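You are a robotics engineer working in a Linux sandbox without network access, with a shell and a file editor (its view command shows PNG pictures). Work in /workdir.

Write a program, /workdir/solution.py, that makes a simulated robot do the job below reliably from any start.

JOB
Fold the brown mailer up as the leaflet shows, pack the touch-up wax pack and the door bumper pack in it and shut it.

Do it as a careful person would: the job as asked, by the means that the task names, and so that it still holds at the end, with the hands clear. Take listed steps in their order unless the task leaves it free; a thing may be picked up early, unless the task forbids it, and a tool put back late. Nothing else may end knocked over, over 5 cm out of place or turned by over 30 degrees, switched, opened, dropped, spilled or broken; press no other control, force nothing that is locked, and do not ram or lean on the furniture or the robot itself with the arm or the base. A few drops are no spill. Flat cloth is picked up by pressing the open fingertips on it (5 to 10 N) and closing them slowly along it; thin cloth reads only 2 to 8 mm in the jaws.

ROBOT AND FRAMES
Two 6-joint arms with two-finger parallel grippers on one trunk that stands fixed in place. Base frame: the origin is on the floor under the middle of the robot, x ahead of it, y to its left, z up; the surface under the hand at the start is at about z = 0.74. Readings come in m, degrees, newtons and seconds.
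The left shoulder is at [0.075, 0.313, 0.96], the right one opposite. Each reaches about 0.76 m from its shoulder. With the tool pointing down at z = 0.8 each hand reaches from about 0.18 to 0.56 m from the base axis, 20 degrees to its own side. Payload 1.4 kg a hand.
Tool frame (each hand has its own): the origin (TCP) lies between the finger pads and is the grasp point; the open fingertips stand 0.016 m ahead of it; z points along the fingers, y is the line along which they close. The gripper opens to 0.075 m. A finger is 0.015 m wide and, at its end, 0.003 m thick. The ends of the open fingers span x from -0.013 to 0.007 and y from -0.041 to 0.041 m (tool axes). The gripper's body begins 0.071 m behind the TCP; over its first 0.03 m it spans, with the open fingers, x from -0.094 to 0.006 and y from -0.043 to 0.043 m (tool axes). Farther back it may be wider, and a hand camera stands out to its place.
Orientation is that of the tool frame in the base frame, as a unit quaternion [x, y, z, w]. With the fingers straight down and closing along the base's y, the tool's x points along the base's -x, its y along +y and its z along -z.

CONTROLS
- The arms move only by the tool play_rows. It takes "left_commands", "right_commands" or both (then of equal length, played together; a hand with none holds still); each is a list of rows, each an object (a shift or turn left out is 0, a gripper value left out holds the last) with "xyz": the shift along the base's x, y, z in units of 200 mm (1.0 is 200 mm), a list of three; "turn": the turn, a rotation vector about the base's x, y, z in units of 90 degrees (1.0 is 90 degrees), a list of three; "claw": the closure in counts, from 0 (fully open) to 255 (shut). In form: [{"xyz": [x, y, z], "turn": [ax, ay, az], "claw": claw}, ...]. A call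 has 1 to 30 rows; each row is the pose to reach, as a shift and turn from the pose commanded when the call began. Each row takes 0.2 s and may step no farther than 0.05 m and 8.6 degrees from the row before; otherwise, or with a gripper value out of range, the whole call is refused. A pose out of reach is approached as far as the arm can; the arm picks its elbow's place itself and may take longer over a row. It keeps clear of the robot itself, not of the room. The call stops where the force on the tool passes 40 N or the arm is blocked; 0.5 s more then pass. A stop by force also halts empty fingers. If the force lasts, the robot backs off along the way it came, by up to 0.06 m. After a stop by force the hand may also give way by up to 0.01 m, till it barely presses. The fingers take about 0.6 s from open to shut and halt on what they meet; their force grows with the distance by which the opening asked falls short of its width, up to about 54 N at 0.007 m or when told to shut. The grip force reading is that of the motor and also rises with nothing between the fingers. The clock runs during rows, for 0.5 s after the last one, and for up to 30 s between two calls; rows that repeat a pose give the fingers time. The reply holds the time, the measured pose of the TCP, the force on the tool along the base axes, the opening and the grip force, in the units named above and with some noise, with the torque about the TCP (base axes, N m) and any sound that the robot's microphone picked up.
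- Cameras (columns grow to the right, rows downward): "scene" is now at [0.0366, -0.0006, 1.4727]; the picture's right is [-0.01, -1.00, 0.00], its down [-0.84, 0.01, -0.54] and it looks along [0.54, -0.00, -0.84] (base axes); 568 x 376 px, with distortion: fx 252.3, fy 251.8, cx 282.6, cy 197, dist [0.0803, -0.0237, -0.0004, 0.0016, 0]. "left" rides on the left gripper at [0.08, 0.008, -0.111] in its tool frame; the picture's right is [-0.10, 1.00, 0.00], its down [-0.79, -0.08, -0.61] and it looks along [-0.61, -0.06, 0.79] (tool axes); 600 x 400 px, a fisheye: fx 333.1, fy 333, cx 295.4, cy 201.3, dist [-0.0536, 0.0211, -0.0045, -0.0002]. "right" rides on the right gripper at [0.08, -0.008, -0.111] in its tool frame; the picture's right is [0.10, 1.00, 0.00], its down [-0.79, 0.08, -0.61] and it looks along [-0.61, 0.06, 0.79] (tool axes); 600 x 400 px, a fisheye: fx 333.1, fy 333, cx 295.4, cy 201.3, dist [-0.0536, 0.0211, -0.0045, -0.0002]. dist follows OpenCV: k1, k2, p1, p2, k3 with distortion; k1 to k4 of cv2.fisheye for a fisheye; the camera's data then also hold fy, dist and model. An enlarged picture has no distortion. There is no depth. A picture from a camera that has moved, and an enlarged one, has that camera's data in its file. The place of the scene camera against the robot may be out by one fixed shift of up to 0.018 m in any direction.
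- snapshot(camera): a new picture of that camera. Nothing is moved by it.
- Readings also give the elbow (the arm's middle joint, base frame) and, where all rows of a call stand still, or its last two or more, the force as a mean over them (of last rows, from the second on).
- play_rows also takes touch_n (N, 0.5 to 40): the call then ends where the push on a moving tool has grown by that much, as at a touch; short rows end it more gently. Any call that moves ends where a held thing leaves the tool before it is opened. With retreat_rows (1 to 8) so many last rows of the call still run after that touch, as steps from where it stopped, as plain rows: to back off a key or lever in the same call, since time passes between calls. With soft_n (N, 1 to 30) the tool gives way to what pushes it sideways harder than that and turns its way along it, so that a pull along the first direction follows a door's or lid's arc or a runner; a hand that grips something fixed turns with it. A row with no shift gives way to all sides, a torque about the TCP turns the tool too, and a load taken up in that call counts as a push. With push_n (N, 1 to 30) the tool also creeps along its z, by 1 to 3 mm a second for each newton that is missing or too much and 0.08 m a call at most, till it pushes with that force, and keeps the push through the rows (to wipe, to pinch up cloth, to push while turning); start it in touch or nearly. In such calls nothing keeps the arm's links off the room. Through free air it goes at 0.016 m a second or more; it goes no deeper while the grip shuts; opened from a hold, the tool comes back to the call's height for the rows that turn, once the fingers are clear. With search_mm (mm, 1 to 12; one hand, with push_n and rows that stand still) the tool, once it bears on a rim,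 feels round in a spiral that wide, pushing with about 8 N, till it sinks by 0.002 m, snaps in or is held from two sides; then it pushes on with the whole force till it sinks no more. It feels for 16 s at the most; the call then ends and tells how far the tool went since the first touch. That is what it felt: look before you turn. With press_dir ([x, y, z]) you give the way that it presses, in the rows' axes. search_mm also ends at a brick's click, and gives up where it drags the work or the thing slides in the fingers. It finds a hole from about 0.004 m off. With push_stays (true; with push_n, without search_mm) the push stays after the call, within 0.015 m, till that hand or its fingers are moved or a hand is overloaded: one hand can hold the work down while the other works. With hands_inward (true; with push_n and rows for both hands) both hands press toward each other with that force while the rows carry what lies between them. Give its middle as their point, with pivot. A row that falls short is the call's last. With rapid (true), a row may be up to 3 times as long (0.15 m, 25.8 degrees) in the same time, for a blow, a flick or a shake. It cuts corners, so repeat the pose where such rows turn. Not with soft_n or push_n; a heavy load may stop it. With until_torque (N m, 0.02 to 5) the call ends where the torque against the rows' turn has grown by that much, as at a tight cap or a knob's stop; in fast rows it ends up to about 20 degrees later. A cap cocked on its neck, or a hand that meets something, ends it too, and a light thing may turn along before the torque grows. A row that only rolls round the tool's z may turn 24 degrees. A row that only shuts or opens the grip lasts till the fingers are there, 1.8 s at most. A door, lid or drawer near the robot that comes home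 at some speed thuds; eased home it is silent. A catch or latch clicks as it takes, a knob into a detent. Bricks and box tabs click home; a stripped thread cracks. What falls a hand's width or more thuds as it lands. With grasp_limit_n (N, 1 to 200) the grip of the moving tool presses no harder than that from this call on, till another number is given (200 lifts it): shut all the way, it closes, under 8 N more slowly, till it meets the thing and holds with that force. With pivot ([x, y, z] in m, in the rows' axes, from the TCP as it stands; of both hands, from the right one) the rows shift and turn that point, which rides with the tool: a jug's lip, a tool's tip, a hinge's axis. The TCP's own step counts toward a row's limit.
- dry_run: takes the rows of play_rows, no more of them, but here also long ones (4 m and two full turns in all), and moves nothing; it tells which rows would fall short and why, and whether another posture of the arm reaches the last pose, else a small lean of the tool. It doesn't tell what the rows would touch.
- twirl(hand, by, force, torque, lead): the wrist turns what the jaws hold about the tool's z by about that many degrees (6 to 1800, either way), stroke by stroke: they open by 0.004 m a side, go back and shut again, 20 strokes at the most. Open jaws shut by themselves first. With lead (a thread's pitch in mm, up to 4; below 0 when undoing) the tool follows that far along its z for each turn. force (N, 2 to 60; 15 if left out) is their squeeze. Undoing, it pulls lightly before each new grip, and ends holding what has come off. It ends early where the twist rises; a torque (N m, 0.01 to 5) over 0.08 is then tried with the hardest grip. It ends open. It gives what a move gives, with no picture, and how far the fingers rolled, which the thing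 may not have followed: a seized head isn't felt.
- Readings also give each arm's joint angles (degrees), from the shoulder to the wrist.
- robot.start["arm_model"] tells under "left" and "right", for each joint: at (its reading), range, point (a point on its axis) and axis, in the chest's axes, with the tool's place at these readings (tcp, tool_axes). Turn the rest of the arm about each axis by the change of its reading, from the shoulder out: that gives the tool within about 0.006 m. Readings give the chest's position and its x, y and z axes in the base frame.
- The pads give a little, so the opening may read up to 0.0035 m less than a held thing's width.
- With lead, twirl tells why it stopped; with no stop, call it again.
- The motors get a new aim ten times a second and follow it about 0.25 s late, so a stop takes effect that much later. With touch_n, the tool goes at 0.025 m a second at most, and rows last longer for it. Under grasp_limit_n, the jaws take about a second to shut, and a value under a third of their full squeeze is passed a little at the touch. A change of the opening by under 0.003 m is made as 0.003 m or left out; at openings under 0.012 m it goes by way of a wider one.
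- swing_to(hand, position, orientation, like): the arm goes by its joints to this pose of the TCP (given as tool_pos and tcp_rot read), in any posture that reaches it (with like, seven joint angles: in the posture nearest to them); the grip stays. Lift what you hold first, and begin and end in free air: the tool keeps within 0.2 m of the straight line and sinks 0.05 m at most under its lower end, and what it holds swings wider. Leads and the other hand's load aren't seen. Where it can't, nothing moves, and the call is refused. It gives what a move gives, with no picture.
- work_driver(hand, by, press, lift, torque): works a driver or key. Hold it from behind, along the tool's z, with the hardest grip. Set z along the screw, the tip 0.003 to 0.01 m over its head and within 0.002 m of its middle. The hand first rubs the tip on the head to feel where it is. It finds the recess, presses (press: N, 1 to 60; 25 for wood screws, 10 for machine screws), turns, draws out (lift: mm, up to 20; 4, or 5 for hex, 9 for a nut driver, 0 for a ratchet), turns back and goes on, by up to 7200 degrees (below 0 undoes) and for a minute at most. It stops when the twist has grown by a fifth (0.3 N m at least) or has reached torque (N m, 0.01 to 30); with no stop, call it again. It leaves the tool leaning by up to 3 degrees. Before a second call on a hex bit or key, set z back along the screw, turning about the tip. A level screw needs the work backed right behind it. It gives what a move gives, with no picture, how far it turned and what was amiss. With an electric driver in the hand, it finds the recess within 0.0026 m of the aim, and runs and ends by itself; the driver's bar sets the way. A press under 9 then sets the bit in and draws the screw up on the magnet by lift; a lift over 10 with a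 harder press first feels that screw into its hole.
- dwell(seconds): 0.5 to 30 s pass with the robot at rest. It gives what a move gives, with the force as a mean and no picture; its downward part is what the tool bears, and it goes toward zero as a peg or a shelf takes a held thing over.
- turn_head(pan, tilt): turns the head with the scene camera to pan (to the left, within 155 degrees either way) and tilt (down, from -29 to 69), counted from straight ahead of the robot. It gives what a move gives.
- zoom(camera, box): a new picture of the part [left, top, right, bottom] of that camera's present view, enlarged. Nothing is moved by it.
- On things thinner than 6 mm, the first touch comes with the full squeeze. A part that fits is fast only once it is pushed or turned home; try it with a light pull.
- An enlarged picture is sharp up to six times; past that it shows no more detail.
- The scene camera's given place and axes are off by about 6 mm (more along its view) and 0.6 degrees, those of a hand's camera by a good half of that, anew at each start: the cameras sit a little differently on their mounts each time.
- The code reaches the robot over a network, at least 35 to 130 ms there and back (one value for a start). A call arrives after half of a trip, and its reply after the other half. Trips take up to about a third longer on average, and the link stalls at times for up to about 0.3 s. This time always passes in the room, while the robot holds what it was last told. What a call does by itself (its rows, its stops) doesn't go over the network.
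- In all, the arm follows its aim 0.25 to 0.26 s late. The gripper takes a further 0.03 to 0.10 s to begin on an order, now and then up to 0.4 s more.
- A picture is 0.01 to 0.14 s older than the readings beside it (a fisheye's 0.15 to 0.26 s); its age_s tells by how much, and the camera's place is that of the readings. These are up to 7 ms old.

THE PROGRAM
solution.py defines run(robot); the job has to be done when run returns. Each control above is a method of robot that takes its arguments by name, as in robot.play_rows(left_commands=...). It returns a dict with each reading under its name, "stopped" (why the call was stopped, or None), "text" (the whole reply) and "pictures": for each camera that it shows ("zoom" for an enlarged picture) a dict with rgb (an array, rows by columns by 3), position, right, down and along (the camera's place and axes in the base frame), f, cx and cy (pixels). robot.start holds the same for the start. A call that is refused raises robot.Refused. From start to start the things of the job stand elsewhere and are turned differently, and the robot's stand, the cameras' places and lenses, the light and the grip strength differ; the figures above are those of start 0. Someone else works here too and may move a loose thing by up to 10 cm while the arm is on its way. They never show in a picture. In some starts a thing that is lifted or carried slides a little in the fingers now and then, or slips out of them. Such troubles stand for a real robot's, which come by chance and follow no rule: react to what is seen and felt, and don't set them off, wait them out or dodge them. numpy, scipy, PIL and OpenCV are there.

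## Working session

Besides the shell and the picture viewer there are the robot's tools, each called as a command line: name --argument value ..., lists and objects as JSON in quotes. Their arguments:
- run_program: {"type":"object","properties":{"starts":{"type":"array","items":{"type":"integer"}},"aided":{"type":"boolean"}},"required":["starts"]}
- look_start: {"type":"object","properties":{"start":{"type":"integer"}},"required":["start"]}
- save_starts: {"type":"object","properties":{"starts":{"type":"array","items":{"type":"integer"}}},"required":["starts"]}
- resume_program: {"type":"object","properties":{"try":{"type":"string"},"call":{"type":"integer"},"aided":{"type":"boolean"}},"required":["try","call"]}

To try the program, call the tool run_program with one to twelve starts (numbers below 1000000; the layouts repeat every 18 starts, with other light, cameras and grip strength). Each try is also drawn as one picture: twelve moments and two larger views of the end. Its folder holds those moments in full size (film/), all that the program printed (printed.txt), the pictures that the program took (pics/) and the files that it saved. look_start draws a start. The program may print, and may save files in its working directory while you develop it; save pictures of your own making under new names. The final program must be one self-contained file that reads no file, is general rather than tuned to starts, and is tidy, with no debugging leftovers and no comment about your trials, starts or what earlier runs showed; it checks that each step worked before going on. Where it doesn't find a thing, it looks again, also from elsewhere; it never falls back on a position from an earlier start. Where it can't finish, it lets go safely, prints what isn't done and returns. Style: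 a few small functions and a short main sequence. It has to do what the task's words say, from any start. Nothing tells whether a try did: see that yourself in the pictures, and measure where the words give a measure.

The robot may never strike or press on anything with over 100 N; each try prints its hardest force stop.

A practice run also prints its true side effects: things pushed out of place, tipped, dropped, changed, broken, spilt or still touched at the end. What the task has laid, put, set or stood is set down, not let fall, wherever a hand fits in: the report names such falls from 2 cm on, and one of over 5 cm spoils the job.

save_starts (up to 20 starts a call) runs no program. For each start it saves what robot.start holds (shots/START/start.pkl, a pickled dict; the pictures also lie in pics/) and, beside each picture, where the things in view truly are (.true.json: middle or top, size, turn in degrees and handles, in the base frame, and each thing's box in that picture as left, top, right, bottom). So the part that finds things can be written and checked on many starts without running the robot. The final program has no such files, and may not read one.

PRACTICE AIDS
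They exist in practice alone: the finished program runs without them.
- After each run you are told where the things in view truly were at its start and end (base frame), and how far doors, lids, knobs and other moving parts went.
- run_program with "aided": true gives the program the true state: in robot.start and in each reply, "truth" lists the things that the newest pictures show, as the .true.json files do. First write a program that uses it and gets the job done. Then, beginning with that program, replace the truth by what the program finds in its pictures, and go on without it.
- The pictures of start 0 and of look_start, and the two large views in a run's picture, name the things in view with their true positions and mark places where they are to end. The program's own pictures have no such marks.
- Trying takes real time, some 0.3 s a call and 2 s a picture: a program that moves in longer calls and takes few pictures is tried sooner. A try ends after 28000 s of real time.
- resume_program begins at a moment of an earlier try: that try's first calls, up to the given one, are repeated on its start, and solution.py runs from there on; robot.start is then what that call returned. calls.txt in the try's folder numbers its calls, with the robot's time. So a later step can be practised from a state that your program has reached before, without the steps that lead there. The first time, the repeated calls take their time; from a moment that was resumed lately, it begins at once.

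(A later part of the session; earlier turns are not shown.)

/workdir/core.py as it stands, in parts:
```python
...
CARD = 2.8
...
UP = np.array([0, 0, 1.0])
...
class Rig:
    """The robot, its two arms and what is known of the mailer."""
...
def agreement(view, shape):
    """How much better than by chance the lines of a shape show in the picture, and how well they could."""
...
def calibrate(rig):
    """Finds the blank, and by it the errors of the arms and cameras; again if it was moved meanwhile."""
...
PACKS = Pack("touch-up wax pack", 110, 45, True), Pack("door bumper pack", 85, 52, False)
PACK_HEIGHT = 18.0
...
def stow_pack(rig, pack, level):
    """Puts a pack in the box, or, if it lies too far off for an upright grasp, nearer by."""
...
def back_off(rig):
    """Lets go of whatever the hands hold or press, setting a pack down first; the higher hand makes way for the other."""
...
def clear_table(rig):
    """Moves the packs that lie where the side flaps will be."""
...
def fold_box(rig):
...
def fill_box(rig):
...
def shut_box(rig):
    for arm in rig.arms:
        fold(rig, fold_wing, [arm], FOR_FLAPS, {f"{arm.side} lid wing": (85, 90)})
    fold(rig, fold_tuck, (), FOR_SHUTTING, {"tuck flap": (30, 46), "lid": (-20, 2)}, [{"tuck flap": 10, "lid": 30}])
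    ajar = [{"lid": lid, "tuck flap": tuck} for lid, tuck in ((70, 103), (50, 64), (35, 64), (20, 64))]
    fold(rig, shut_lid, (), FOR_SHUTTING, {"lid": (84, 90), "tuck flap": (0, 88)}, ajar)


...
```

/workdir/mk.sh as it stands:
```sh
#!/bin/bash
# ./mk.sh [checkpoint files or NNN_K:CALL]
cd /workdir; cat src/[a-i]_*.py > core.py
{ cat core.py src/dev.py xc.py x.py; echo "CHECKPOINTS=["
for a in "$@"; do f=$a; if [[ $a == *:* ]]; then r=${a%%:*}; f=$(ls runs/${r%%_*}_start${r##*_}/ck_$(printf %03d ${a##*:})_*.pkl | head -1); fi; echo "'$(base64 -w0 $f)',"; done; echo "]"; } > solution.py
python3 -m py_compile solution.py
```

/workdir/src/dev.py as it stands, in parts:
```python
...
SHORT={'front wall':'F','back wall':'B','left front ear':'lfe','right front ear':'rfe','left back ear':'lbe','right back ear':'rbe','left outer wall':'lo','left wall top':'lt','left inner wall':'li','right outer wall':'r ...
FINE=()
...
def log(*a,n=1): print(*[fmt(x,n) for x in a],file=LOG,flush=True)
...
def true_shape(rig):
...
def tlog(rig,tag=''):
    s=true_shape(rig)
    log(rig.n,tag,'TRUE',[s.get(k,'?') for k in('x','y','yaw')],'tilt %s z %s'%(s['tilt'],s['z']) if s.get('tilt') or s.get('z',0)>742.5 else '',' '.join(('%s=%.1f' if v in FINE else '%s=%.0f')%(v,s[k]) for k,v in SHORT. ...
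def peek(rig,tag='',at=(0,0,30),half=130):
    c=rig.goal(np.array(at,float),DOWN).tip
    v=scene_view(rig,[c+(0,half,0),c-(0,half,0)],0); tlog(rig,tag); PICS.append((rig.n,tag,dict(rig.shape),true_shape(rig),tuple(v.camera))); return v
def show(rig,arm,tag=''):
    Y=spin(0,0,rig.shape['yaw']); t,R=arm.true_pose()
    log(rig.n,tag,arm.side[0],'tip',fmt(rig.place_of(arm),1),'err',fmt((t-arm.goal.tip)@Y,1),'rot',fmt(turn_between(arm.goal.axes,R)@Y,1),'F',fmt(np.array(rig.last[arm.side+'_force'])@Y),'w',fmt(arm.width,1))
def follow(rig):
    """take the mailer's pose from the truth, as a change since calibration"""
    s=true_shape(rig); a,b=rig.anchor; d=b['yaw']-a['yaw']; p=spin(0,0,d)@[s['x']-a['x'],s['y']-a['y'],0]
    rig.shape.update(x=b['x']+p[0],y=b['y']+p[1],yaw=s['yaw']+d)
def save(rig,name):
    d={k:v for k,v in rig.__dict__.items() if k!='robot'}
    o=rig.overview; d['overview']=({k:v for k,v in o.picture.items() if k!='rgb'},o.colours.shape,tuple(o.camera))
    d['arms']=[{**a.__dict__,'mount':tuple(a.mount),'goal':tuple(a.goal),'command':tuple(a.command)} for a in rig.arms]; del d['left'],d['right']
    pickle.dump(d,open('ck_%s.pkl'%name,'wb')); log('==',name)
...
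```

```bash
cd /workdir; cat > xc.py <<'E'
_survey=survey
def diffs(rig):
    s=true_shape(rig); out=''
    if 'x' in s and hasattr(rig,'anchor'):
        keep=dict(rig.shape); follow(rig); t=rig.shape; rig.shape=keep
        out='d(%+.0f %+.0f %+.1f)'%tuple(keep[k]-t[k] for k in('x','y','yaw'))+(' tilt%s'%s['tilt'] if s['tilt']>1 else '')
    for k,v in SHORT.items():
        a,b=rig.shape[k],s.get(k)
        if abs(a)>=1 or abs(b or 0)>=1: out+=' %s=%.0f'%(v,a)+('' if b is None else '/%.0f'%b if abs(a-b)>3 else '.')
    return '%.0f %.0f %.0f '%tuple(rig.shape[k] for k in('x','y','yaw'))+out
_shape_view=shape_view
def shape_view(rig,*a):
    rig.lastview=_shape_view(rig,*a); return rig.lastview
def survey(rig,outcomes=({},),worked=(),slip=7):
    before=dict(rig.shape)
    try: _survey(rig,outcomes,worked,slip)
    finally:
        v=rig.__dict__.pop('lastview',rig.overview)
        log(rig.n,'SV',diffs(rig),'ag %.2f'%np.divide(*agreement(v,rig.shape)))
        pickle.dump(dict(picture=v.picture,camera=tuple(v.camera),before=before,shape=dict(rig.shape),outcomes=outcomes,worked=list(worked),slip=slip,truth=true_shape(rig)),open('sv_%03d.pkl'%rig.n,'wb'))
_attempt=attempt; NOW=['']
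def attempt(rig,action,*arguments):
    name=action.__name__+''.join('_'+(a.side[0] if isinstance(a,Arm) else a.name[0]) for a in arguments if isinstance(a,(Arm,Pack)))
    if action.__name__==STOP: raise SystemExit
    rig.__dict__.pop('lastview',0); save(rig,'%03d_%s'%(rig.n,name)); NOW[0]=action.__name__
    try: return _attempt(rig,action,*arguments)
    finally: NOW[0]=''
_move=Rig.move
def move(rig,routes,*a,**k):
    try: _move(rig,routes,*a,**k)
    finally:
        f=traceback.extract_stack()[-2]
        if NOW[0]:
            for arm in routes:
                if not(f.name=='push_along' and arm is not [*routes][0]): show(rig,arm,'%s:%d'%(f.name,f.lineno))
        if NOW[0] in PEEK and f.name in PEEK[NOW[0]]: peek(rig,f.name,(0,0,60),170)
Rig.move=move
_packs_in=packs_in
def packs_in(view,pack,*a):
    r=_packs_in(view,pack,*a); log('  pack_in',pack.name,[tuple(f) for f in r]); return r
_lies=lies_in_box
def lies_in_box(rig,pack,level):
    r=_lies(rig,pack,level)
    if r and pack.name not in rig.packed: rig.packed.append(pack.name)
    return r
_print=print
def print(*a,**k):
    _print(*a,**k)
    if 'file' not in k: log('TROUBLE',*a)
def whole(rig):
    global stow_pack,lies_in_box,bring_to
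    try:
        if not hasattr(rig,'anchor'):
            calibrate(rig); rig.anchor=(true_shape(rig),dict(rig.shape)); rig.packed=[]; tlog(rig,'cal')
        if not hasattr(rig,'near'): clear_table(rig); rig.near=1
        fold_box(rig)
        if len(rig.packed)<2:
            if rig.packed: stow_pack(rig,PACKS[1],CARD+PACK_HEIGHT)
            else: fill_box(rig)
        if rig.shape['tuck flap']>35: rig.shape.update({'left lid wing':max(86,rig.shape['left lid wing']),'right lid wing':max(86,rig.shape['right lid wing'])})
        shut_box(rig); log('DONE')
    except Trouble as t:
        log('GAVE UP',t); back_off(rig)
    except SystemExit: log('STOPPED')
E
cat > x.py <<'E'
STOP='none'; PEEK={}; FINE=('F','B','rt','ri','ro','lt','li','lo')
experiment=whole
E
sed -i "s/'F',fmt(np.array(rig.last\[arm.side+'_force'\])@Y),'w',fmt(arm.width,1))/'F',fmt(np.array(rig.last[arm.side+'_force'])@Y),'w',fmt(arm.width,1),'g%.0f'%arm.squeeze)/" src/dev.py; ./mk.sh && cp core.py solution.py && python3 -c "
import core"
```

```text
(no output)
```

run_program --starts '[21,22,23,24,26,27,29,30,32,34,37,38]' --aided false

```text
start 21: the program ran to its end; ended at 1092 s after 477 calls; force stops 0; side effects: none; picture: runs/109_start21/film.png
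truly, at the start (base frame, m): brown mailer middle [0.319, -0.107, 0.741], turned -87.0 degrees; touch-up wax pack middle [0.411, 0.267, 0.749], turned -139.0 degrees; brown mailer inside top [0.323, -0.107, 0.743], turned -87.0 degrees; door bumper pack middle [0.466, -0.354, 0.749], turned -143.0 degrees; brown mailer left inner wall middle [0.31, 0.087, 0.741], turned to 0.0 degrees (shut 90.0, open 0.0); brown mailer left wall top middle [0.311, 0.053, 0.741], turned to 0.0 degrees (shut 90.0, open 0.0); brown mailer left outer wall middle [0.313, 0.018, 0.741], turned to -0.0 degrees (shut 90.0, open 0.0); brown mailer left front ear middle [0.227, 0.004, 0.741], turned to -0.0 degrees (shut 90.0, open 0.0); brown mailer left back ear middle [0.4, 0.012, 0.741], turned to 0.0 degrees (shut 90.0, open 0.0); brown mailer right wall top middle [0.326, -0.267, 0.741], turned to 0.0 degrees (shut 90.0, open 0.0); brown mailer right outer wall middle [0.325, -0.232, 0.741], turned to -0.0 degrees (shut 90.0, open 0.0); brown mailer right inner wall middle [0.328, -0.301, 0.741], turned to 0.0 degrees (shut 90.0, open 0.0); brown mailer right front ear middle [0.238, -0.226, 0.741], turned to -0.0 degrees (shut 90.0, open 0.0); brown mailer right back ear middle [0.411, -0.218, 0.741], turned to 0.0 degrees (shut 90.0, open 0.0); brown mailer front wall middle [0.231, -0.111, 0.741], turned to 0.0 degrees (shut 90.0, open 0.0); brown mailer back wall middle [0.407, -0.103, 0.741], turned to -0.0 degrees (shut 90.0, open 0.0)
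truly, at the end (base frame, m): brown mailer middle [0.371, -0.004, 0.741], turned -79.0 degrees; touch-up wax pack middle [0.375, 0.004, 0.752], turned 101.0 degrees; door bumper pack middle [0.379, -0.008, 0.77], turned -79.0 degrees; brown mailer left wall top middle [0.354, 0.085, 0.805], turned to 79.6 degrees (shut 90.0, open 0.0); black bar pull middle [0.481, 0.7, 0.825], turned -95.0 degrees; brown mailer left outer wall middle [0.353, 0.088, 0.773], turned to 89.6 degrees (shut 90.0, open 0.0); brown mailer left inner wall middle [0.354, 0.081, 0.775], turned to 99.6 degrees (shut 90.0, open 0.0); brown mailer left lid wing middle [0.356, 0.077, 0.779], turned to 89.5 degrees (shut 90.0, open 0.0); brown mailer right wall top middle [0.388, -0.092, 0.804], turned to 92.2 degrees (shut 90.0, open 0.0); cabinet hinge carton middle [0.32, 0.78, 0.832], turned 180.0 degrees; brown mailer right outer wall middle [0.388, -0.095, 0.773], turned to 89.6 degrees (shut 90.0, open 0.0); brown mailer right inner wall middle [0.387, -0.088, 0.773], turned to 87.1 degrees (shut 90.0, open 0.0); brown mailer right lid wing middle [0.387, -0.083, 0.779], turned to 91.7 degrees (shut 90.0, open 0.0); brown mailer right back ear middle [0.418, -0.086, 0.771], turned to 89.5 degrees (shut 90.0, open 0.0)
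truly, parts that move: brown mailer left inner wall turns from 90 (shut) to 0 (open) degrees: 0 at the start, 0 to 103.3 on the way, 99.6 at the end; brown mailer left wall top turns from 90 (shut) to 0 (open) degrees: 0 at the start, -0.1 to 99.3 on the way, 79.6 at the end; brown mailer left outer wall turns from 90 (shut) to 0 (open) degrees: -0 at the start, -0 to 90.4 on the way, 89.6 at the end; brown mailer left front ear turns from 90 (shut) to 0 (open) degrees: -0 at the start, -11.7 to 148.4 on the way, 89.5 at the end; brown mailer left back ear turns from 90 (shut) to 0 (open) degrees: 0 at the start, -5.8 to 148.2 on the way, 89.5 at the end; brown mailer right wall top turns from 90 (shut) to 0 (open) degrees: 0 at the start, -0.1 to 99.4 on the way, 92.2 at the end; brown mailer right outer wall turns from 90 (shut) to 0 (open) degrees: -0 at the start, -0.6 to 94.8 on the way, 89.6 at the end; brown mailer right inner wall turns from 90 (shut) to 0 (open) degrees: 0 at the start, 0 to 87.1 on the way, 87.1 at the end
clear_pack: the touch-up wax pack is not in the fingers
The mailer is folded, packed and shut.

start 22: the program ran to its end; ended at 1177 s after 484 calls; force stops 0; side effects: none; picture: runs/109_start22/film.png
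truly, at the start (base frame, m): brown mailer middle [0.346, 0.018, 0.741], turned -85.0 degrees; touch-up wax pack middle [0.447, 0.283, 0.749], turned -163.0 degrees; brown mailer inside top [0.35, 0.018, 0.743], turned -85.0 degrees; door bumper pack middle [0.393, -0.366, 0.749], turned 134.0 degrees; brown mailer right front ear middle [0.27, -0.104, 0.741], turned to -0.0 degrees (shut 90.0, open 0.0); brown mailer right wall top middle [0.36, -0.141, 0.741], turned to 0.0 degrees (shut 90.0, open 0.0); brown mailer right outer wall middle [0.357, -0.106, 0.741], turned to -0.0 degrees (shut 90.0, open 0.0); brown mailer right inner wall middle [0.363, -0.175, 0.741], turned to 0.0 degrees (shut 90.0, open 0.0); brown mailer right back ear middle [0.442, -0.089, 0.741], turned to 0.0 degrees (shut 90.0, open 0.0); brown mailer front wall middle [0.259, 0.011, 0.741], turned to 0.0 degrees (shut 90.0, open 0.0); brown mailer back wall middle [0.434, 0.026, 0.741], turned to -0.0 degrees (shut 90.0, open 0.0); brown mailer right lid wing middle [0.529, -0.072, 0.741], turned to 0.0 degrees (shut 90.0, open 0.0); black bar pull middle [0.481, 0.7, 0.825], turned -95.0 degrees; cabinet hinge carton middle [0.32, 0.78, 0.832], turned 180.0 degrees; brown mailer left front ear middle [0.25, 0.125, 0.741], turned to -0.0 degrees (shut 90.0, open 0.0); brown mailer left inner wall middle [0.33, 0.212, 0.741], turned to 0.0 degrees (shut 90.0, open 0.0)
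truly, at the end (base frame, m): brown mailer middle [0.412, 0.003, 0.741], turned -93.0 degrees; touch-up wax pack middle [0.371, 0.373, 0.749], turned -180.0 degrees; brown mailer inside top [0.416, 0.003, 0.743], turned -93.0 degrees; door bumper pack middle [0.393, -0.366, 0.749], turned 134.0 degrees; brown mailer left inner wall middle [0.421, 0.191, 0.766], turned to 3.3 degrees (shut 90.0, open 0.0); black bar pull middle [0.481, 0.7, 0.825], turned -95.0 degrees; brown mailer left wall top middle [0.42, 0.162, 0.748], turned to 23.7 degrees (shut 90.0, open 0.0); cabinet hinge carton middle [0.32, 0.78, 0.832], turned 180.0 degrees; brown mailer right lid wing middle [0.465, -0.105, 0.86], turned to 8.9 degrees (shut 90.0, open 0.0); brown mailer right wall top middle [0.408, -0.087, 0.805], turned to 80.5 degrees (shut 90.0, open 0.0); brown mailer left lid wing middle [0.479, 0.105, 0.86], turned to 0.1 degrees (shut 90.0, open 0.0); brown mailer left front ear middle [0.385, 0.096, 0.771], turned to 84.7 degrees (shut 90.0, open 0.0); brown mailer left outer wall middle [0.418, 0.128, 0.744], turned to 4.7 degrees (shut 90.0, open 0.0); brown mailer right outer wall middle [0.407, -0.091, 0.773], turned to 89.6 degrees (shut 90.0, open 0.0); brown mailer right inner wall middle [0.408, -0.084, 0.775], turned to 98.8 degrees (shut 90.0, open 0.0); brown mailer right back ear middle [0.44, -0.089, 0.773], turned to 89.5 degrees (shut 90.0, open 0.0)
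truly, parts that move: brown mailer right front ear turns from 90 (shut) to 0 (open) degrees: -0 at the start, -10.8 to 147.3 on the way, 89.5 at the end; brown mailer right wall top turns from 90 (shut) to 0 (open) degrees: 0 at the start, -0.1 to 80.6 on the way, 80.5 at the end; brown mailer right outer wall turns from 90 (shut) to 0 (open) degrees: -0 at the start, -0.7 to 102.9 on the way, 89.6 at the end; brown mailer right inner wall turns from 90 (shut) to 0 (open) degrees: 0 at the start, -0.5 to 118.5 on the way, 98.8 at the end; brown mailer right back ear turns from 90 (shut) to 0 (open) degrees: 0 at the start, -7.9 to 145.7 on the way, 89.5 at the end; brown mailer front wall turns from 90 (shut) to 0 (open) degrees: 0 at the start, 0 to 140.1 on the way, 90.5 at the end; brown mailer back wall turns from 90 (shut) to 0 (open) degrees: -0 at the start, -0 to 139.9 on the way, 87.8 at the end; brown mailer right lid wing turns from 90 (shut) to 0 (open) degrees: 0 at the start, -0.8 to 57 on the way, 8.9 at the end
The job is not done: folding the left outer wall did not work.

start 23: the program ran to its end; ended at 1066 s after 468 calls; force stops 0; side effects: none; picture: runs/109_start23/film.png
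truly, at the start (base frame, m): brown mailer middle [0.371, 0.11, 0.741], turned -70.0 degrees; touch-up wax pack middle [0.443, 0.44, 0.749], turned -108.0 degrees; brown mailer inside top [0.375, 0.111, 0.743], turned -70.0 degrees; door bumper pack middle [0.469, -0.278, 0.749], turned -66.0 degrees; brown mailer left inner wall middle [0.304, 0.292, 0.741], turned to 0.0 degrees (shut 90.0, open 0.0); brown mailer left wall top middle [0.316, 0.26, 0.741], turned to 0.0 degrees (shut 90.0, open 0.0); brown mailer left outer wall middle [0.328, 0.227, 0.741], turned to -0.0 degrees (shut 90.0, open 0.0); brown mailer left front ear middle [0.25, 0.187, 0.741], turned to -0.0 degrees (shut 90.0, open 0.0); brown mailer left back ear middle [0.413, 0.248, 0.741], turned to 0.0 degrees (shut 90.0, open 0.0); brown mailer right inner wall middle [0.438, -0.072, 0.741], turned to 0.0 degrees (shut 90.0, open 0.0); brown mailer left lid wing middle [0.499, 0.269, 0.741], turned to 0.0 degrees (shut 90.0, open 0.0); brown mailer right front ear middle [0.33, -0.028, 0.741], turned to -0.0 degrees (shut 90.0, open 0.0)
truly, at the end (base frame, m): brown mailer middle [0.366, 0.01, 0.741], turned -78.0 degrees; touch-up wax pack middle [0.369, 0.019, 0.752], turned 102.0 degrees; brown mailer left wall top middle [0.347, 0.098, 0.805], turned to 79.9 degrees (shut 90.0, open 0.0); brown mailer left outer wall middle [0.347, 0.101, 0.773], turned to 89.6 degrees (shut 90.0, open 0.0); brown mailer left inner wall middle [0.348, 0.094, 0.775], turned to 99.3 degrees (shut 90.0, open 0.0); brown mailer left lid wing middle [0.35, 0.09, 0.779], turned to 90.0 degrees (shut 90.0, open 0.0); brown mailer right wall top middle [0.385, -0.079, 0.804], turned to 93.1 degrees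 (shut 90.0, open 0.0); brown mailer right outer wall middle [0.386, -0.082, 0.773], turned to 89.6 degrees (shut 90.0, open 0.0); brown mailer right inner wall middle [0.384, -0.075, 0.773], turned to 86.2 degrees (shut 90.0, open 0.0); brown mailer right lid wing middle [0.385, -0.071, 0.779], turned to 89.0 degrees (shut 90.0, open 0.0)
truly, parts that move: brown mailer left inner wall turns from 90 (shut) to 0 (open) degrees: 0 at the start, 0 to 103.6 on the way, 99.3 at the end; brown mailer left wall top turns from 90 (shut) to 0 (open) degrees: 0 at the start, -0.1 to 99.3 on the way, 79.9 at the end; brown mailer left outer wall turns from 90 (shut) to 0 (open) degrees: -0 at the start, -0.3 to 90.4 on the way, 89.6 at the end; brown mailer left front ear turns from 90 (shut) to 0 (open) degrees: -0 at the start, -10 to 145.8 on the way, 89.5 at the end; brown mailer left back ear turns from 90 (shut) to 0 (open) degrees: 0 at the start, -7.8 to 145.1 on the way, 89.5 at the end; brown mailer right inner wall turns from 90 (shut) to 0 (open) degrees: 0 at the start, 0 to 110.4 on the way, 86.2 at the end; brown mailer left lid wing turns from 90 (shut) to 0 (open) degrees: 0 at the start, 0 to 151.9 on the way, 90 at the end; brown mailer right front ear turns from 90 (shut) to 0 (open) degrees: -0 at the start, -10 to 147.7 on the way, 89.5 at the end
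The mailer is folded, packed and shut.

start 24: the program ran to its end; ended at 1075 s after 465 calls; force stops 0; side effects: none; picture: runs/109_start24/film.png
truly, at the start (base frame, m): brown mailer middle [0.307, -0.071, 0.741], turned -114.0 degrees; touch-up wax pack middle [0.434, 0.258, 0.749], turned -87.0 degrees; brown mailer inside top [0.311, -0.073, 0.743], turned -114.0 degrees; door bumper pack middle [0.446, -0.473, 0.749], turned -2.0 degrees; brown mailer left wall top middle [0.374, 0.074, 0.741], turned to 0.0 degrees (shut 90.0, open 0.0); brown mailer left front ear middle [0.276, 0.069, 0.741], turned to -0.0 degrees (shut 90.0, open 0.0); brown mailer left outer wall middle [0.359, 0.042, 0.741], turned to -0.0 degrees (shut 90.0, open 0.0); brown mailer left inner wall middle [0.388, 0.105, 0.741], turned to 0.0 degrees (shut 90.0, open 0.0); brown mailer left back ear middle [0.434, -0.003, 0.741], turned to 0.0 degrees (shut 90.0, open 0.0); brown mailer front wall middle [0.228, -0.035, 0.741], turned to 0.0 degrees (shut 90.0, open 0.0); brown mailer back wall middle [0.388, -0.108, 0.741], turned to -0.0 degrees (shut 90.0, open 0.0); brown mailer left lid wing middle [0.51, -0.048, 0.741], turned to 0.0 degrees (shut 90.0, open 0.0); brown mailer lid middle [0.466, -0.144, 0.741], turned to -0.0 degrees (shut 90.0, open 0.0); brown mailer right front ear middle [0.181, -0.14, 0.741], turned to -0.0 degrees (shut 90.0, open 0.0); brown mailer right outer wall middle [0.256, -0.185, 0.741], turned to -0.0 degrees (shut 90.0, open 0.0); brown mailer right back ear middle [0.339, -0.212, 0.741], turned to 0.0 degrees (shut 90.0, open 0.0)
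truly, at the end (base frame, m): brown mailer middle [0.369, 0.007, 0.741], turned -79.0 degrees; touch-up wax pack middle [0.372, 0.017, 0.752], turned -79.0 degrees; black bar pull middle [0.481, 0.65, 0.825], turned -95.0 degrees; cabinet hinge carton middle [0.32, 0.73, 0.832], turned 180.0 degrees; brown mailer left wall top middle [0.352, 0.096, 0.805], turned to 81.3 degrees (shut 90.0, open 0.0); brown mailer left outer wall middle [0.351, 0.099, 0.773], turned to 89.6 degrees (shut 90.0, open 0.0); brown mailer left inner wall middle [0.352, 0.092, 0.775], turned to 98.0 degrees (shut 90.0, open 0.0); brown mailer left lid wing middle [0.354, 0.088, 0.779], turned to 89.4 degrees (shut 90.0, open 0.0); brown mailer right wall top middle [0.386, -0.082, 0.805], turned to 85.1 degrees (shut 90.0, open 0.0); brown mailer right outer wall middle [0.386, -0.085, 0.773], turned to 89.6 degrees (shut 90.0, open 0.0); brown mailer right inner wall middle [0.385, -0.078, 0.774], turned to 94.3 degrees (shut 90.0, open 0.0); brown mailer right lid wing middle [0.385, -0.074, 0.779], turned to 89.1 degrees (shut 90.0, open 0.0); brown mailer right back ear middle [0.416, -0.076, 0.771], turned to 89.5 degrees (shut 90.0, open 0.0)
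truly, parts that move: brown mailer left wall top turns from 90 (shut) to 0 (open) degrees: 0 at the start, -0.1 to 99.2 on the way, 81.3 at the end; brown mailer left front ear turns from 90 (shut) to 0 (open) degrees: -0 at the start, -12.1 to 147.4 on the way, 89.5 at the end; brown mailer left outer wall turns from 90 (shut) to 0 (open) degrees: -0 at the start, -0 to 90.4 on the way, 89.6 at the end; brown mailer left inner wall turns from 90 (shut) to 0 (open) degrees: 0 at the start, 0 to 99.5 on the way, 98 at the end; brown mailer left back ear turns from 90 (shut) to 0 (open) degrees: 0 at the start, -8.1 to 144.9 on the way, 89.5 at the end; brown mailer front wall turns from 90 (shut) to 0 (open) degrees: 0 at the start, 0 to 140.8 on the way, 89.2 at the end; brown mailer back wall turns from 90 (shut) to 0 (open) degrees: -0 at the start, -0 to 140.1 on the way, 91.2 at the end; brown mailer left lid wing turns from 90 (shut) to 0 (open) degrees: 0 at the start, 0 to 151.1 on the way, 89.4 at the end
The mailer is folded, packed and shut.

start 26: the program ran to its end; ended at 949 s after 446 calls; force stops 0; side effects: none; picture: runs/109_start26/film.png
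truly, at the start (base frame, m): brown mailer middle [0.453, -0.1, 0.741], turned -120.0 degrees; touch-up wax pack middle [0.571, 0.252, 0.749], turned -66.0 degrees; brown mailer inside top [0.457, -0.102, 0.743], turned -120.0 degrees; door bumper pack middle [0.568, -0.398, 0.749], turned -104.0 degrees; brown mailer right inner wall middle [0.357, -0.268, 0.741], turned to 0.0 degrees (shut 90.0, open 0.0); brown mailer right wall top middle [0.374, -0.239, 0.741], turned to 0.0 degrees (shut 90.0, open 0.0); cabinet hinge carton middle [0.47, 0.78, 0.832], turned 180.0 degrees; brown mailer right outer wall middle [0.391, -0.208, 0.741], turned to -0.0 degrees (shut 90.0, open 0.0); brown mailer right back ear middle [0.471, -0.243, 0.741], turned to 0.0 degrees (shut 90.0, open 0.0); brown mailer right front ear middle [0.321, -0.157, 0.741], turned to -0.0 degrees (shut 90.0, open 0.0)
truly, at the end (base frame, m): brown mailer middle [0.392, 0.001, 0.741], turned -90.0 degrees; touch-up wax pack middle [0.397, 0.009, 0.752], turned -89.0 degrees; brown mailer inside top [0.396, 0.001, 0.743], turned -90.0 degrees; door bumper pack middle [0.568, -0.398, 0.749], turned -104.0 degrees; brown mailer left lid wing middle [0.447, 0.106, 0.86], turned to 0.1 degrees (shut 90.0, open 0.0); brown mailer right lid wing middle [0.445, -0.104, 0.86], turned to 8.4 degrees (shut 90.0, open 0.0); brown mailer left wall top middle [0.391, 0.091, 0.805], turned to 81.9 degrees (shut 90.0, open 0.0); brown mailer right wall top middle [0.392, -0.089, 0.805], turned to 83.7 degrees (shut 90.0, open 0.0); brown mailer right outer wall middle [0.392, -0.093, 0.773], turned to 89.6 degrees (shut 90.0, open 0.0); brown mailer left outer wall middle [0.391, 0.094, 0.773], turned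 to 89.6 degrees (shut 90.0, open 0.0); brown mailer right inner wall middle [0.392, -0.086, 0.774], turned to 95.6 degrees (shut 90.0, open 0.0); brown mailer left inner wall middle [0.391, 0.087, 0.774], turned to 97.4 degrees (shut 90.0, open 0.0); brown mailer right back ear middle [0.424, -0.089, 0.772], turned to 89.5 degrees (shut 90.0, open 0.0); cabinet hinge carton middle [0.47, 0.78, 0.832], turned 180.0 degrees
truly, parts that move: brown mailer right inner wall turns from 90 (shut) to 0 (open) degrees: 0 at the start, 0 to 106.3 on the way, 95.6 at the end; brown mailer right wall top turns from 90 (shut) to 0 (open) degrees: 0 at the start, -0.1 to 84.4 on the way, 83.7 at the end; brown mailer right outer wall turns from 90 (shut) to 0 (open) degrees: -0 at the start, -0 to 96.4 on the way, 89.6 at the end; brown mailer right back ear turns from 90 (shut) to 0 (open) degrees: 0 at the start, -7.9 to 146.4 on the way, 89.5 at the end; brown mailer right front ear turns from 90 (shut) to 0 (open) degrees: -0 at the start, -1.1 to 147.1 on the way, 89.5 at the end; brown mailer right lid wing turns from 90 (shut) to 0 (open) degrees: 0 at the start, -1.3 to 56.2 on the way, 8.4 at the end; brown mailer back wall turns from 90 (shut) to 0 (open) degrees: -0 at the start, -0 to 140 on the way, 89.8 at the end; brown mailer front wall turns from 90 (shut) to 0 (open) degrees: 0 at the start, 0 to 134.9 on the way, 89.8 at the end
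stow_pack: a move was cut short (out of reach)
stow_pack: a move was cut short (out of reach)
stow_pack: a move was cut short (out of reach)
stow_pack: a move was cut short (out of reach)
stow_pack: a move was cut short (out of reach)
The job is not done: the door bumper pack is not in the box.

start 27: the program ran to its end; ended at 218 s after 115 calls; force stops 1, the hardest at 40 N; side effects: care box right dust is still touched; care box right side is still touched; picture: runs/109_start27/film.png
truly, at the start (base frame, m): brown mailer middle [0.27, 0.034, 0.741], turned -112.0 degrees; touch-up wax pack middle [0.375, 0.379, 0.749], turned -15.0 degrees; brown mailer inside top [0.274, 0.033, 0.743], turned -112.0 degrees; door bumper pack middle [0.352, -0.286, 0.749], turned 44.0 degrees; brown mailer right back ear middle [0.307, -0.105, 0.741], turned to 0.0 degrees (shut 90.0, open 0.0); brown mailer left wall top middle [0.331, 0.182, 0.741], turned to 0.0 degrees (shut 90.0, open 0.0); brown mailer left inner wall middle [0.344, 0.214, 0.741], turned to 0.0 degrees (shut 90.0, open 0.0); brown mailer left outer wall middle [0.318, 0.15, 0.741], turned to -0.0 degrees (shut 90.0, open 0.0); brown mailer back wall middle [0.352, 0.001, 0.741], turned to -0.0 degrees (shut 90.0, open 0.0); brown mailer left back ear middle [0.394, 0.108, 0.741], turned to 0.0 degrees (shut 90.0, open 0.0); brown mailer right lid wing middle [0.392, -0.13, 0.741], turned to 0.0 degrees (shut 90.0, open 0.0); brown mailer right outer wall middle [0.223, -0.082, 0.741], turned to -0.0 degrees (shut 90.0, open 0.0); brown mailer right wall top middle [0.21, -0.114, 0.741], turned to 0.0 degrees (shut 90.0, open 0.0); brown mailer lid middle [0.432, -0.032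, 0.741], turned to -0.0 degrees (shut 90.0, open 0.0); brown mailer left front ear middle [0.234, 0.173, 0.741], turned to -0.0 degrees (shut 90.0, open 0.0); brown mailer right inner wall middle [0.197, -0.146, 0.741], turned to 0.0 degrees (shut 90.0, open 0.0)
truly, at the end (base frame, m): brown mailer middle [0.185, -0.322, 0.794], turned -101.0 degrees; touch-up wax pack middle [0.375, 0.379, 0.749], turned -15.0 degrees; brown mailer inside top [0.188, -0.322, 0.798], turned -101.0 degrees; door bumper pack middle [0.362, -0.383, 0.749], turned -4.0 degrees; brown mailer right lid wing middle [0.268, -0.421, 0.936], turned to 79.4 degrees (shut 90.0, open 0.0); brown mailer lid middle [0.302, -0.341, 0.918], turned to -7.4 degrees (shut 90.0, open 0.0); brown mailer right back ear middle [0.227, -0.445, 0.852], turned to 0.0 degrees (shut 90.0, open 0.0); brown mailer tuck flap middle [0.354, -0.349, 0.981], turned to 0.0 degrees (shut 90.0, open 0.0); brown mailer back wall middle [0.25, -0.333, 0.849], turned to 27.8 degrees (shut 90.0, open 0.0); brown mailer right outer wall middle [0.162, -0.445, 0.796], turned to -4.8 degrees (shut 90.0, open 0.0); brown mailer right wall top middle [0.157, -0.479, 0.795], turned to -0.9 degrees (shut 90.0, open 0.0); brown mailer left lid wing middle [0.322, -0.237, 0.914], turned to 0.1 degrees (shut 90.0, open 0.0); brown mailer right inner wall middle [0.152, -0.513, 0.793], turned to -1.0 degrees (shut 90.0, open 0.0); brown mailer left back ear middle [0.271, -0.22, 0.844], turned to 1.2 degrees (shut 90.0, open 0.0); brown mailer right front ear middle [0.089, -0.421, 0.755], turned to -1.1 degrees (shut 90.0, open 0.0); brown mailer front wall middle [0.11, -0.308, 0.751], turned to 1.1 degrees (shut 90.0, open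 0.0)
truly, parts that move: brown mailer right back ear turns from 90 (shut) to 0 (open) degrees: 0 at the start, 0 to 0 on the way, 0 at the end; brown mailer left wall top turns from 90 (shut) to 0 (open) degrees: 0 at the start, 0 to 0.8 on the way, 0.8 at the end; brown mailer left inner wall turns from 90 (shut) to 0 (open) degrees: 0 at the start, 0 to 0.4 on the way, 0.4 at the end; brown mailer left outer wall turns from 90 (shut) to 0 (open) degrees: -0 at the start, -0 to 0.7 on the way, 0.7 at the end; brown mailer back wall turns from 90 (shut) to 0 (open) degrees: -0 at the start, -0 to 78.4 on the way, 27.8 at the end; brown mailer left back ear turns from 90 (shut) to 0 (open) degrees: 0 at the start, -0.2 to 1.2 on the way, 1.2 at the end; brown mailer right lid wing turns from 90 (shut) to 0 (open) degrees: 0 at the start, 0 to 79.4 on the way, 79.4 at the end; brown mailer right outer wall turns from 90 (shut) to 0 (open) degrees: -0 at the start, -6.2 to -0 on the way, -4.8 at the end
lift_lid: a move was cut short (out of reach)
The job is not done: the mailer's shape can't be made out.

start 29: the program ran to its end; ended at 1087 s after 468 calls; force stops 1, the hardest at 45 N; side effects: none; picture: runs/109_start29/film.png
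truly, at the start (base frame, m): brown mailer middle [0.404, -0.057, 0.741], turned -54.0 degrees; touch-up wax pack middle [0.473, 0.249, 0.749], turned 162.0 degrees; brown mailer inside top [0.407, -0.055, 0.743], turned -54.0 degrees; door bumper pack middle [0.513, -0.408, 0.749], turned 157.0 degrees; black bar pull middle [0.531, 0.65, 0.825], turned -95.0 degrees; cabinet hinge carton middle [0.37, 0.73, 0.832], turned 180.0 degrees; brown mailer right front ear middle [0.402, -0.201, 0.741], turned to -0.0 degrees (shut 90.0, open 0.0); brown mailer left lid wing middle [0.482, 0.131, 0.741], turned to 0.0 degrees (shut 90.0, open 0.0); brown mailer left inner wall middle [0.289, 0.099, 0.741], turned to 0.0 degrees (shut 90.0, open 0.0)
truly, at the end (base frame, m): brown mailer middle [0.367, 0.02, 0.741], turned -75.0 degrees; touch-up wax pack middle [0.37, 0.027, 0.752], turned 105.0 degrees; door bumper pack middle [0.373, 0.011, 0.77], turned -74.0 degrees; cabinet hinge carton middle [0.37, 0.73, 0.832], turned 180.0 degrees; black bar pull middle [0.531, 0.65, 0.825], turned -95.0 degrees; brown mailer left wall top middle [0.343, 0.107, 0.805], turned to 83.8 degrees (shut 90.0, open 0.0); brown mailer left outer wall middle [0.342, 0.111, 0.773], turned to 89.6 degrees (shut 90.0, open 0.0); brown mailer left inner wall middle [0.344, 0.104, 0.774], turned to 95.5 degrees (shut 90.0, open 0.0); brown mailer right wall top middle [0.39, -0.067, 0.805], turned to 80.8 degrees (shut 90.0, open 0.0); brown mailer left lid wing middle [0.347, 0.099, 0.779], turned to 91.6 degrees (shut 90.0, open 0.0); brown mailer right front ear middle [0.359, -0.075, 0.772], turned to 89.5 degrees (shut 90.0, open 0.0); brown mailer right outer wall middle [0.391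, -0.07, 0.773], turned to 89.6 degrees (shut 90.0, open 0.0); brown mailer right inner wall middle [0.389, -0.063, 0.775], turned to 98.4 degrees (shut 90.0, open 0.0); brown mailer right lid wing middle [0.389, -0.059, 0.779], turned to 90.4 degrees (shut 90.0, open 0.0); brown mailer right back ear middle [0.42, -0.059, 0.771], turned to 89.5 degrees (shut 90.0, open 0.0)
truly, parts that move: brown mailer right front ear turns from 90 (shut) to 0 (open) degrees: -0 at the start, -6.9 to 145.3 on the way, 89.5 at the end; brown mailer left lid wing turns from 90 (shut) to 0 (open) degrees: 0 at the start, 0 to 154.6 on the way, 91.6 at the end; brown mailer left inner wall turns from 90 (shut) to 0 (open) degrees: 0 at the start, 0 to 95.9 on the way, 95.5 at the end; brown mailer front wall turns from 90 (shut) to 0 (open) degrees: 0 at the start, 0 to 138.3 on the way, 89.4 at the end; brown mailer right inner wall turns from 90 (shut) to 0 (open) degrees: 0 at the start, 0 to 124.8 on the way, 98.4 at the end; brown mailer right wall top turns from 90 (shut) to 0 (open) degrees: 0 at the start, -0.1 to 81.1 on the way, 80.8 at the end; brown mailer right outer wall turns from 90 (shut) to 0 (open) degrees: -0 at the start, -0 to 96.9 on the way, 89.6 at the end; brown mailer left wall top turns from 90 (shut) to 0 (open) degrees: 0 at the start, -0.1 to 99.4 on the way, 83.8 at the end
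clear_pack: the touch-up wax pack is not in the fingers
The mailer is folded, packed and shut.

start 30: the program ran to its end; ended at 1101 s after 470 calls; force stops 0; side effects: none; picture: runs/109_start30/film.png
truly, at the start (base frame, m): brown mailer middle [0.381, 0.055, 0.741], turned -96.0 degrees; touch-up wax pack middle [0.463, 0.4, 0.749], turned 107.0 degrees; brown mailer inside top [0.385, 0.055, 0.743], turned -96.0 degrees; door bumper pack middle [0.495, -0.31, 0.749], turned -171.0 degrees; brown mailer right inner wall middle [0.36, -0.138, 0.741], turned to 0.0 degrees (shut 90.0, open 0.0); brown mailer right wall top middle [0.364, -0.104, 0.741], turned to 0.0 degrees (shut 90.0, open 0.0); brown mailer right front ear middle [0.282, -0.05, 0.741], turned to -0.0 degrees (shut 90.0, open 0.0); brown mailer right outer wall middle [0.367, -0.069, 0.741], turned to -0.0 degrees (shut 90.0, open 0.0); brown mailer right back ear middle [0.455, -0.068, 0.741], turned to 0.0 degrees (shut 90.0, open 0.0); brown mailer front wall middle [0.293, 0.064, 0.741], turned to 0.0 degrees (shut 90.0, open 0.0); brown mailer back wall middle [0.468, 0.046, 0.741], turned to -0.0 degrees (shut 90.0, open 0.0); brown mailer right lid wing middle [0.543, -0.068, 0.741], turned to 0.0 degrees (shut 90.0, open 0.0); cabinet hinge carton middle [0.37, 0.88, 0.832], turned 180.0 degrees; black bar pull middle [0.531, 0.8, 0.825], turned -95.0 degrees; brown mailer lid middle [0.554, 0.037, 0.741], turned to -0.0 degrees (shut 90.0, open 0.0); brown mailer left front ear middle [0.307, 0.179, 0.741], turned to -0.0 degrees (shut 90.0, open 0.0)
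truly, at the end (base frame, m): brown mailer middle [0.355, 0.011, 0.741], turned -77.0 degrees; touch-up wax pack middle [0.358, 0.02, 0.752], turned 103.0 degrees; brown mailer left wall top middle [0.335, 0.099, 0.805], turned to 81.0 degrees (shut 90.0, open 0.0); brown mailer left outer wall middle [0.334, 0.102, 0.773], turned to 89.6 degrees (shut 90.0, open 0.0); brown mailer left inner wall middle [0.336, 0.096, 0.775], turned to 98.3 degrees (shut 90.0, open 0.0); brown mailer left lid wing middle [0.338, 0.091, 0.779], turned to 90.7 degrees (shut 90.0, open 0.0); brown mailer right wall top middle [0.376, -0.076, 0.804], turned to 92.4 degrees (shut 90.0, open 0.0); brown mailer right outer wall middle [0.377, -0.08, 0.773], turned to 89.6 degrees (shut 90.0, open 0.0); brown mailer right inner wall middle [0.375, -0.073, 0.773], turned to 87.0 degrees (shut 90.0, open 0.0); brown mailer right lid wing middle [0.376, -0.068, 0.779], turned to 89.0 degrees (shut 90.0, open 0.0)
truly, parts that move: brown mailer right inner wall turns from 90 (shut) to 0 (open) degrees: 0 at the start, 0 to 109.1 on the way, 87 at the end; brown mailer right wall top turns from 90 (shut) to 0 (open) degrees: 0 at the start, 0 to 99.1 on the way, 92.4 at the end; brown mailer right front ear turns from 90 (shut) to 0 (open) degrees: -0 at the start, -6.2 to 146.6 on the way, 89.5 at the end; brown mailer right outer wall turns from 90 (shut) to 0 (open) degrees: -0 at the start, -0 to 95.4 on the way, 89.6 at the end; brown mailer right back ear turns from 90 (shut) to 0 (open) degrees: 0 at the start, -8.7 to 146.9 on the way, 89.5 at the end; brown mailer front wall turns from 90 (shut) to 0 (open) degrees: 0 at the start, 0 to 137.9 on the way, 89.3 at the end; brown mailer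 back wall turns from 90 (shut) to 0 (open) degrees: -0 at the start, -0 to 140.4 on the way, 90.9 at the end; brown mailer right lid wing turns from 90 (shut) to 0 (open) degrees: 0 at the start, -0.5 to 149.4 on the way, 89 at the end
stow_pack: the touch-up wax pack is not in the fingers
The mailer is folded, packed and shut.

start 32: the program ran to its end; ended at 1114 s after 472 calls; force stops 0; side effects: none; picture: runs/109_start32/film.png
truly, at the start (base frame, m): brown mailer middle [0.293, 0.115, 0.741], turned -106.0 degrees; touch-up wax pack middle [0.396, 0.398, 0.749], turned -94.0 degrees; brown mailer inside top [0.297, 0.114, 0.743], turned -106.0 degrees; door bumper pack middle [0.469, -0.27, 0.749], turned -34.0 degrees; brown mailer left outer wall middle [0.328, 0.235, 0.741], turned to -0.0 degrees (shut 90.0, open 0.0); brown mailer left wall top middle [0.337, 0.269, 0.741], turned to 0.0 degrees (shut 90.0, open 0.0); brown mailer left inner wall middle [0.347, 0.302, 0.741], turned to 0.0 degrees (shut 90.0, open 0.0); brown mailer left back ear middle [0.408, 0.202, 0.741], turned to 0.0 degrees (shut 90.0, open 0.0); brown mailer left front ear middle [0.242, 0.25, 0.741], turned to -0.0 degrees (shut 90.0, open 0.0); brown mailer back wall middle [0.378, 0.091, 0.741], turned to -0.0 degrees (shut 90.0, open 0.0); brown mailer front wall middle [0.209, 0.14, 0.741], turned to 0.0 degrees (shut 90.0, open 0.0); brown mailer left lid wing middle [0.49, 0.168, 0.741], turned to 0.0 degrees (shut 90.0, open 0.0); brown mailer lid middle [0.461, 0.067, 0.741], turned to -0.0 degrees (shut 90.0, open 0.0); brown mailer right outer wall middle [0.258, -0.005, 0.741], turned to -0.0 degrees (shut 90.0, open 0.0); brown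 mailer right back ear middle [0.344, -0.019, 0.741], turned to 0.0 degrees (shut 90.0, open 0.0); brown mailer right front ear middle [0.178, 0.029, 0.741], turned to -0.0 degrees (shut 90.0, open 0.0)
truly, at the end (base frame, m): brown mailer middle [0.363, 0.016, 0.741], turned -76.0 degrees; touch-up wax pack middle [0.368, 0.026, 0.752], turned -77.0 degrees; brown mailer left wall top middle [0.341, 0.103, 0.805], turned to 89.8 degrees (shut 90.0, open 0.0); brown mailer left outer wall middle [0.341, 0.106, 0.773], turned to 89.6 degrees (shut 90.0, open 0.0); brown mailer left inner wall middle [0.342, 0.099, 0.774], turned to 89.5 degrees (shut 90.0, open 0.0); brown mailer left lid wing middle [0.345, 0.095, 0.779], turned to 91.3 degrees (shut 90.0, open 0.0); brown mailer right wall top middle [0.385, -0.072, 0.805], turned to 83.0 degrees (shut 90.0, open 0.0); brown mailer right outer wall middle [0.385, -0.075, 0.773], turned to 89.6 degrees (shut 90.0, open 0.0); brown mailer right inner wall middle [0.384, -0.068, 0.774], turned to 96.3 degrees (shut 90.0, open 0.0); brown mailer right lid wing middle [0.384, -0.064, 0.779], turned to 89.1 degrees (shut 90.0, open 0.0); black bar pull middle [0.481, 0.8, 0.825], turned -95.0 degrees
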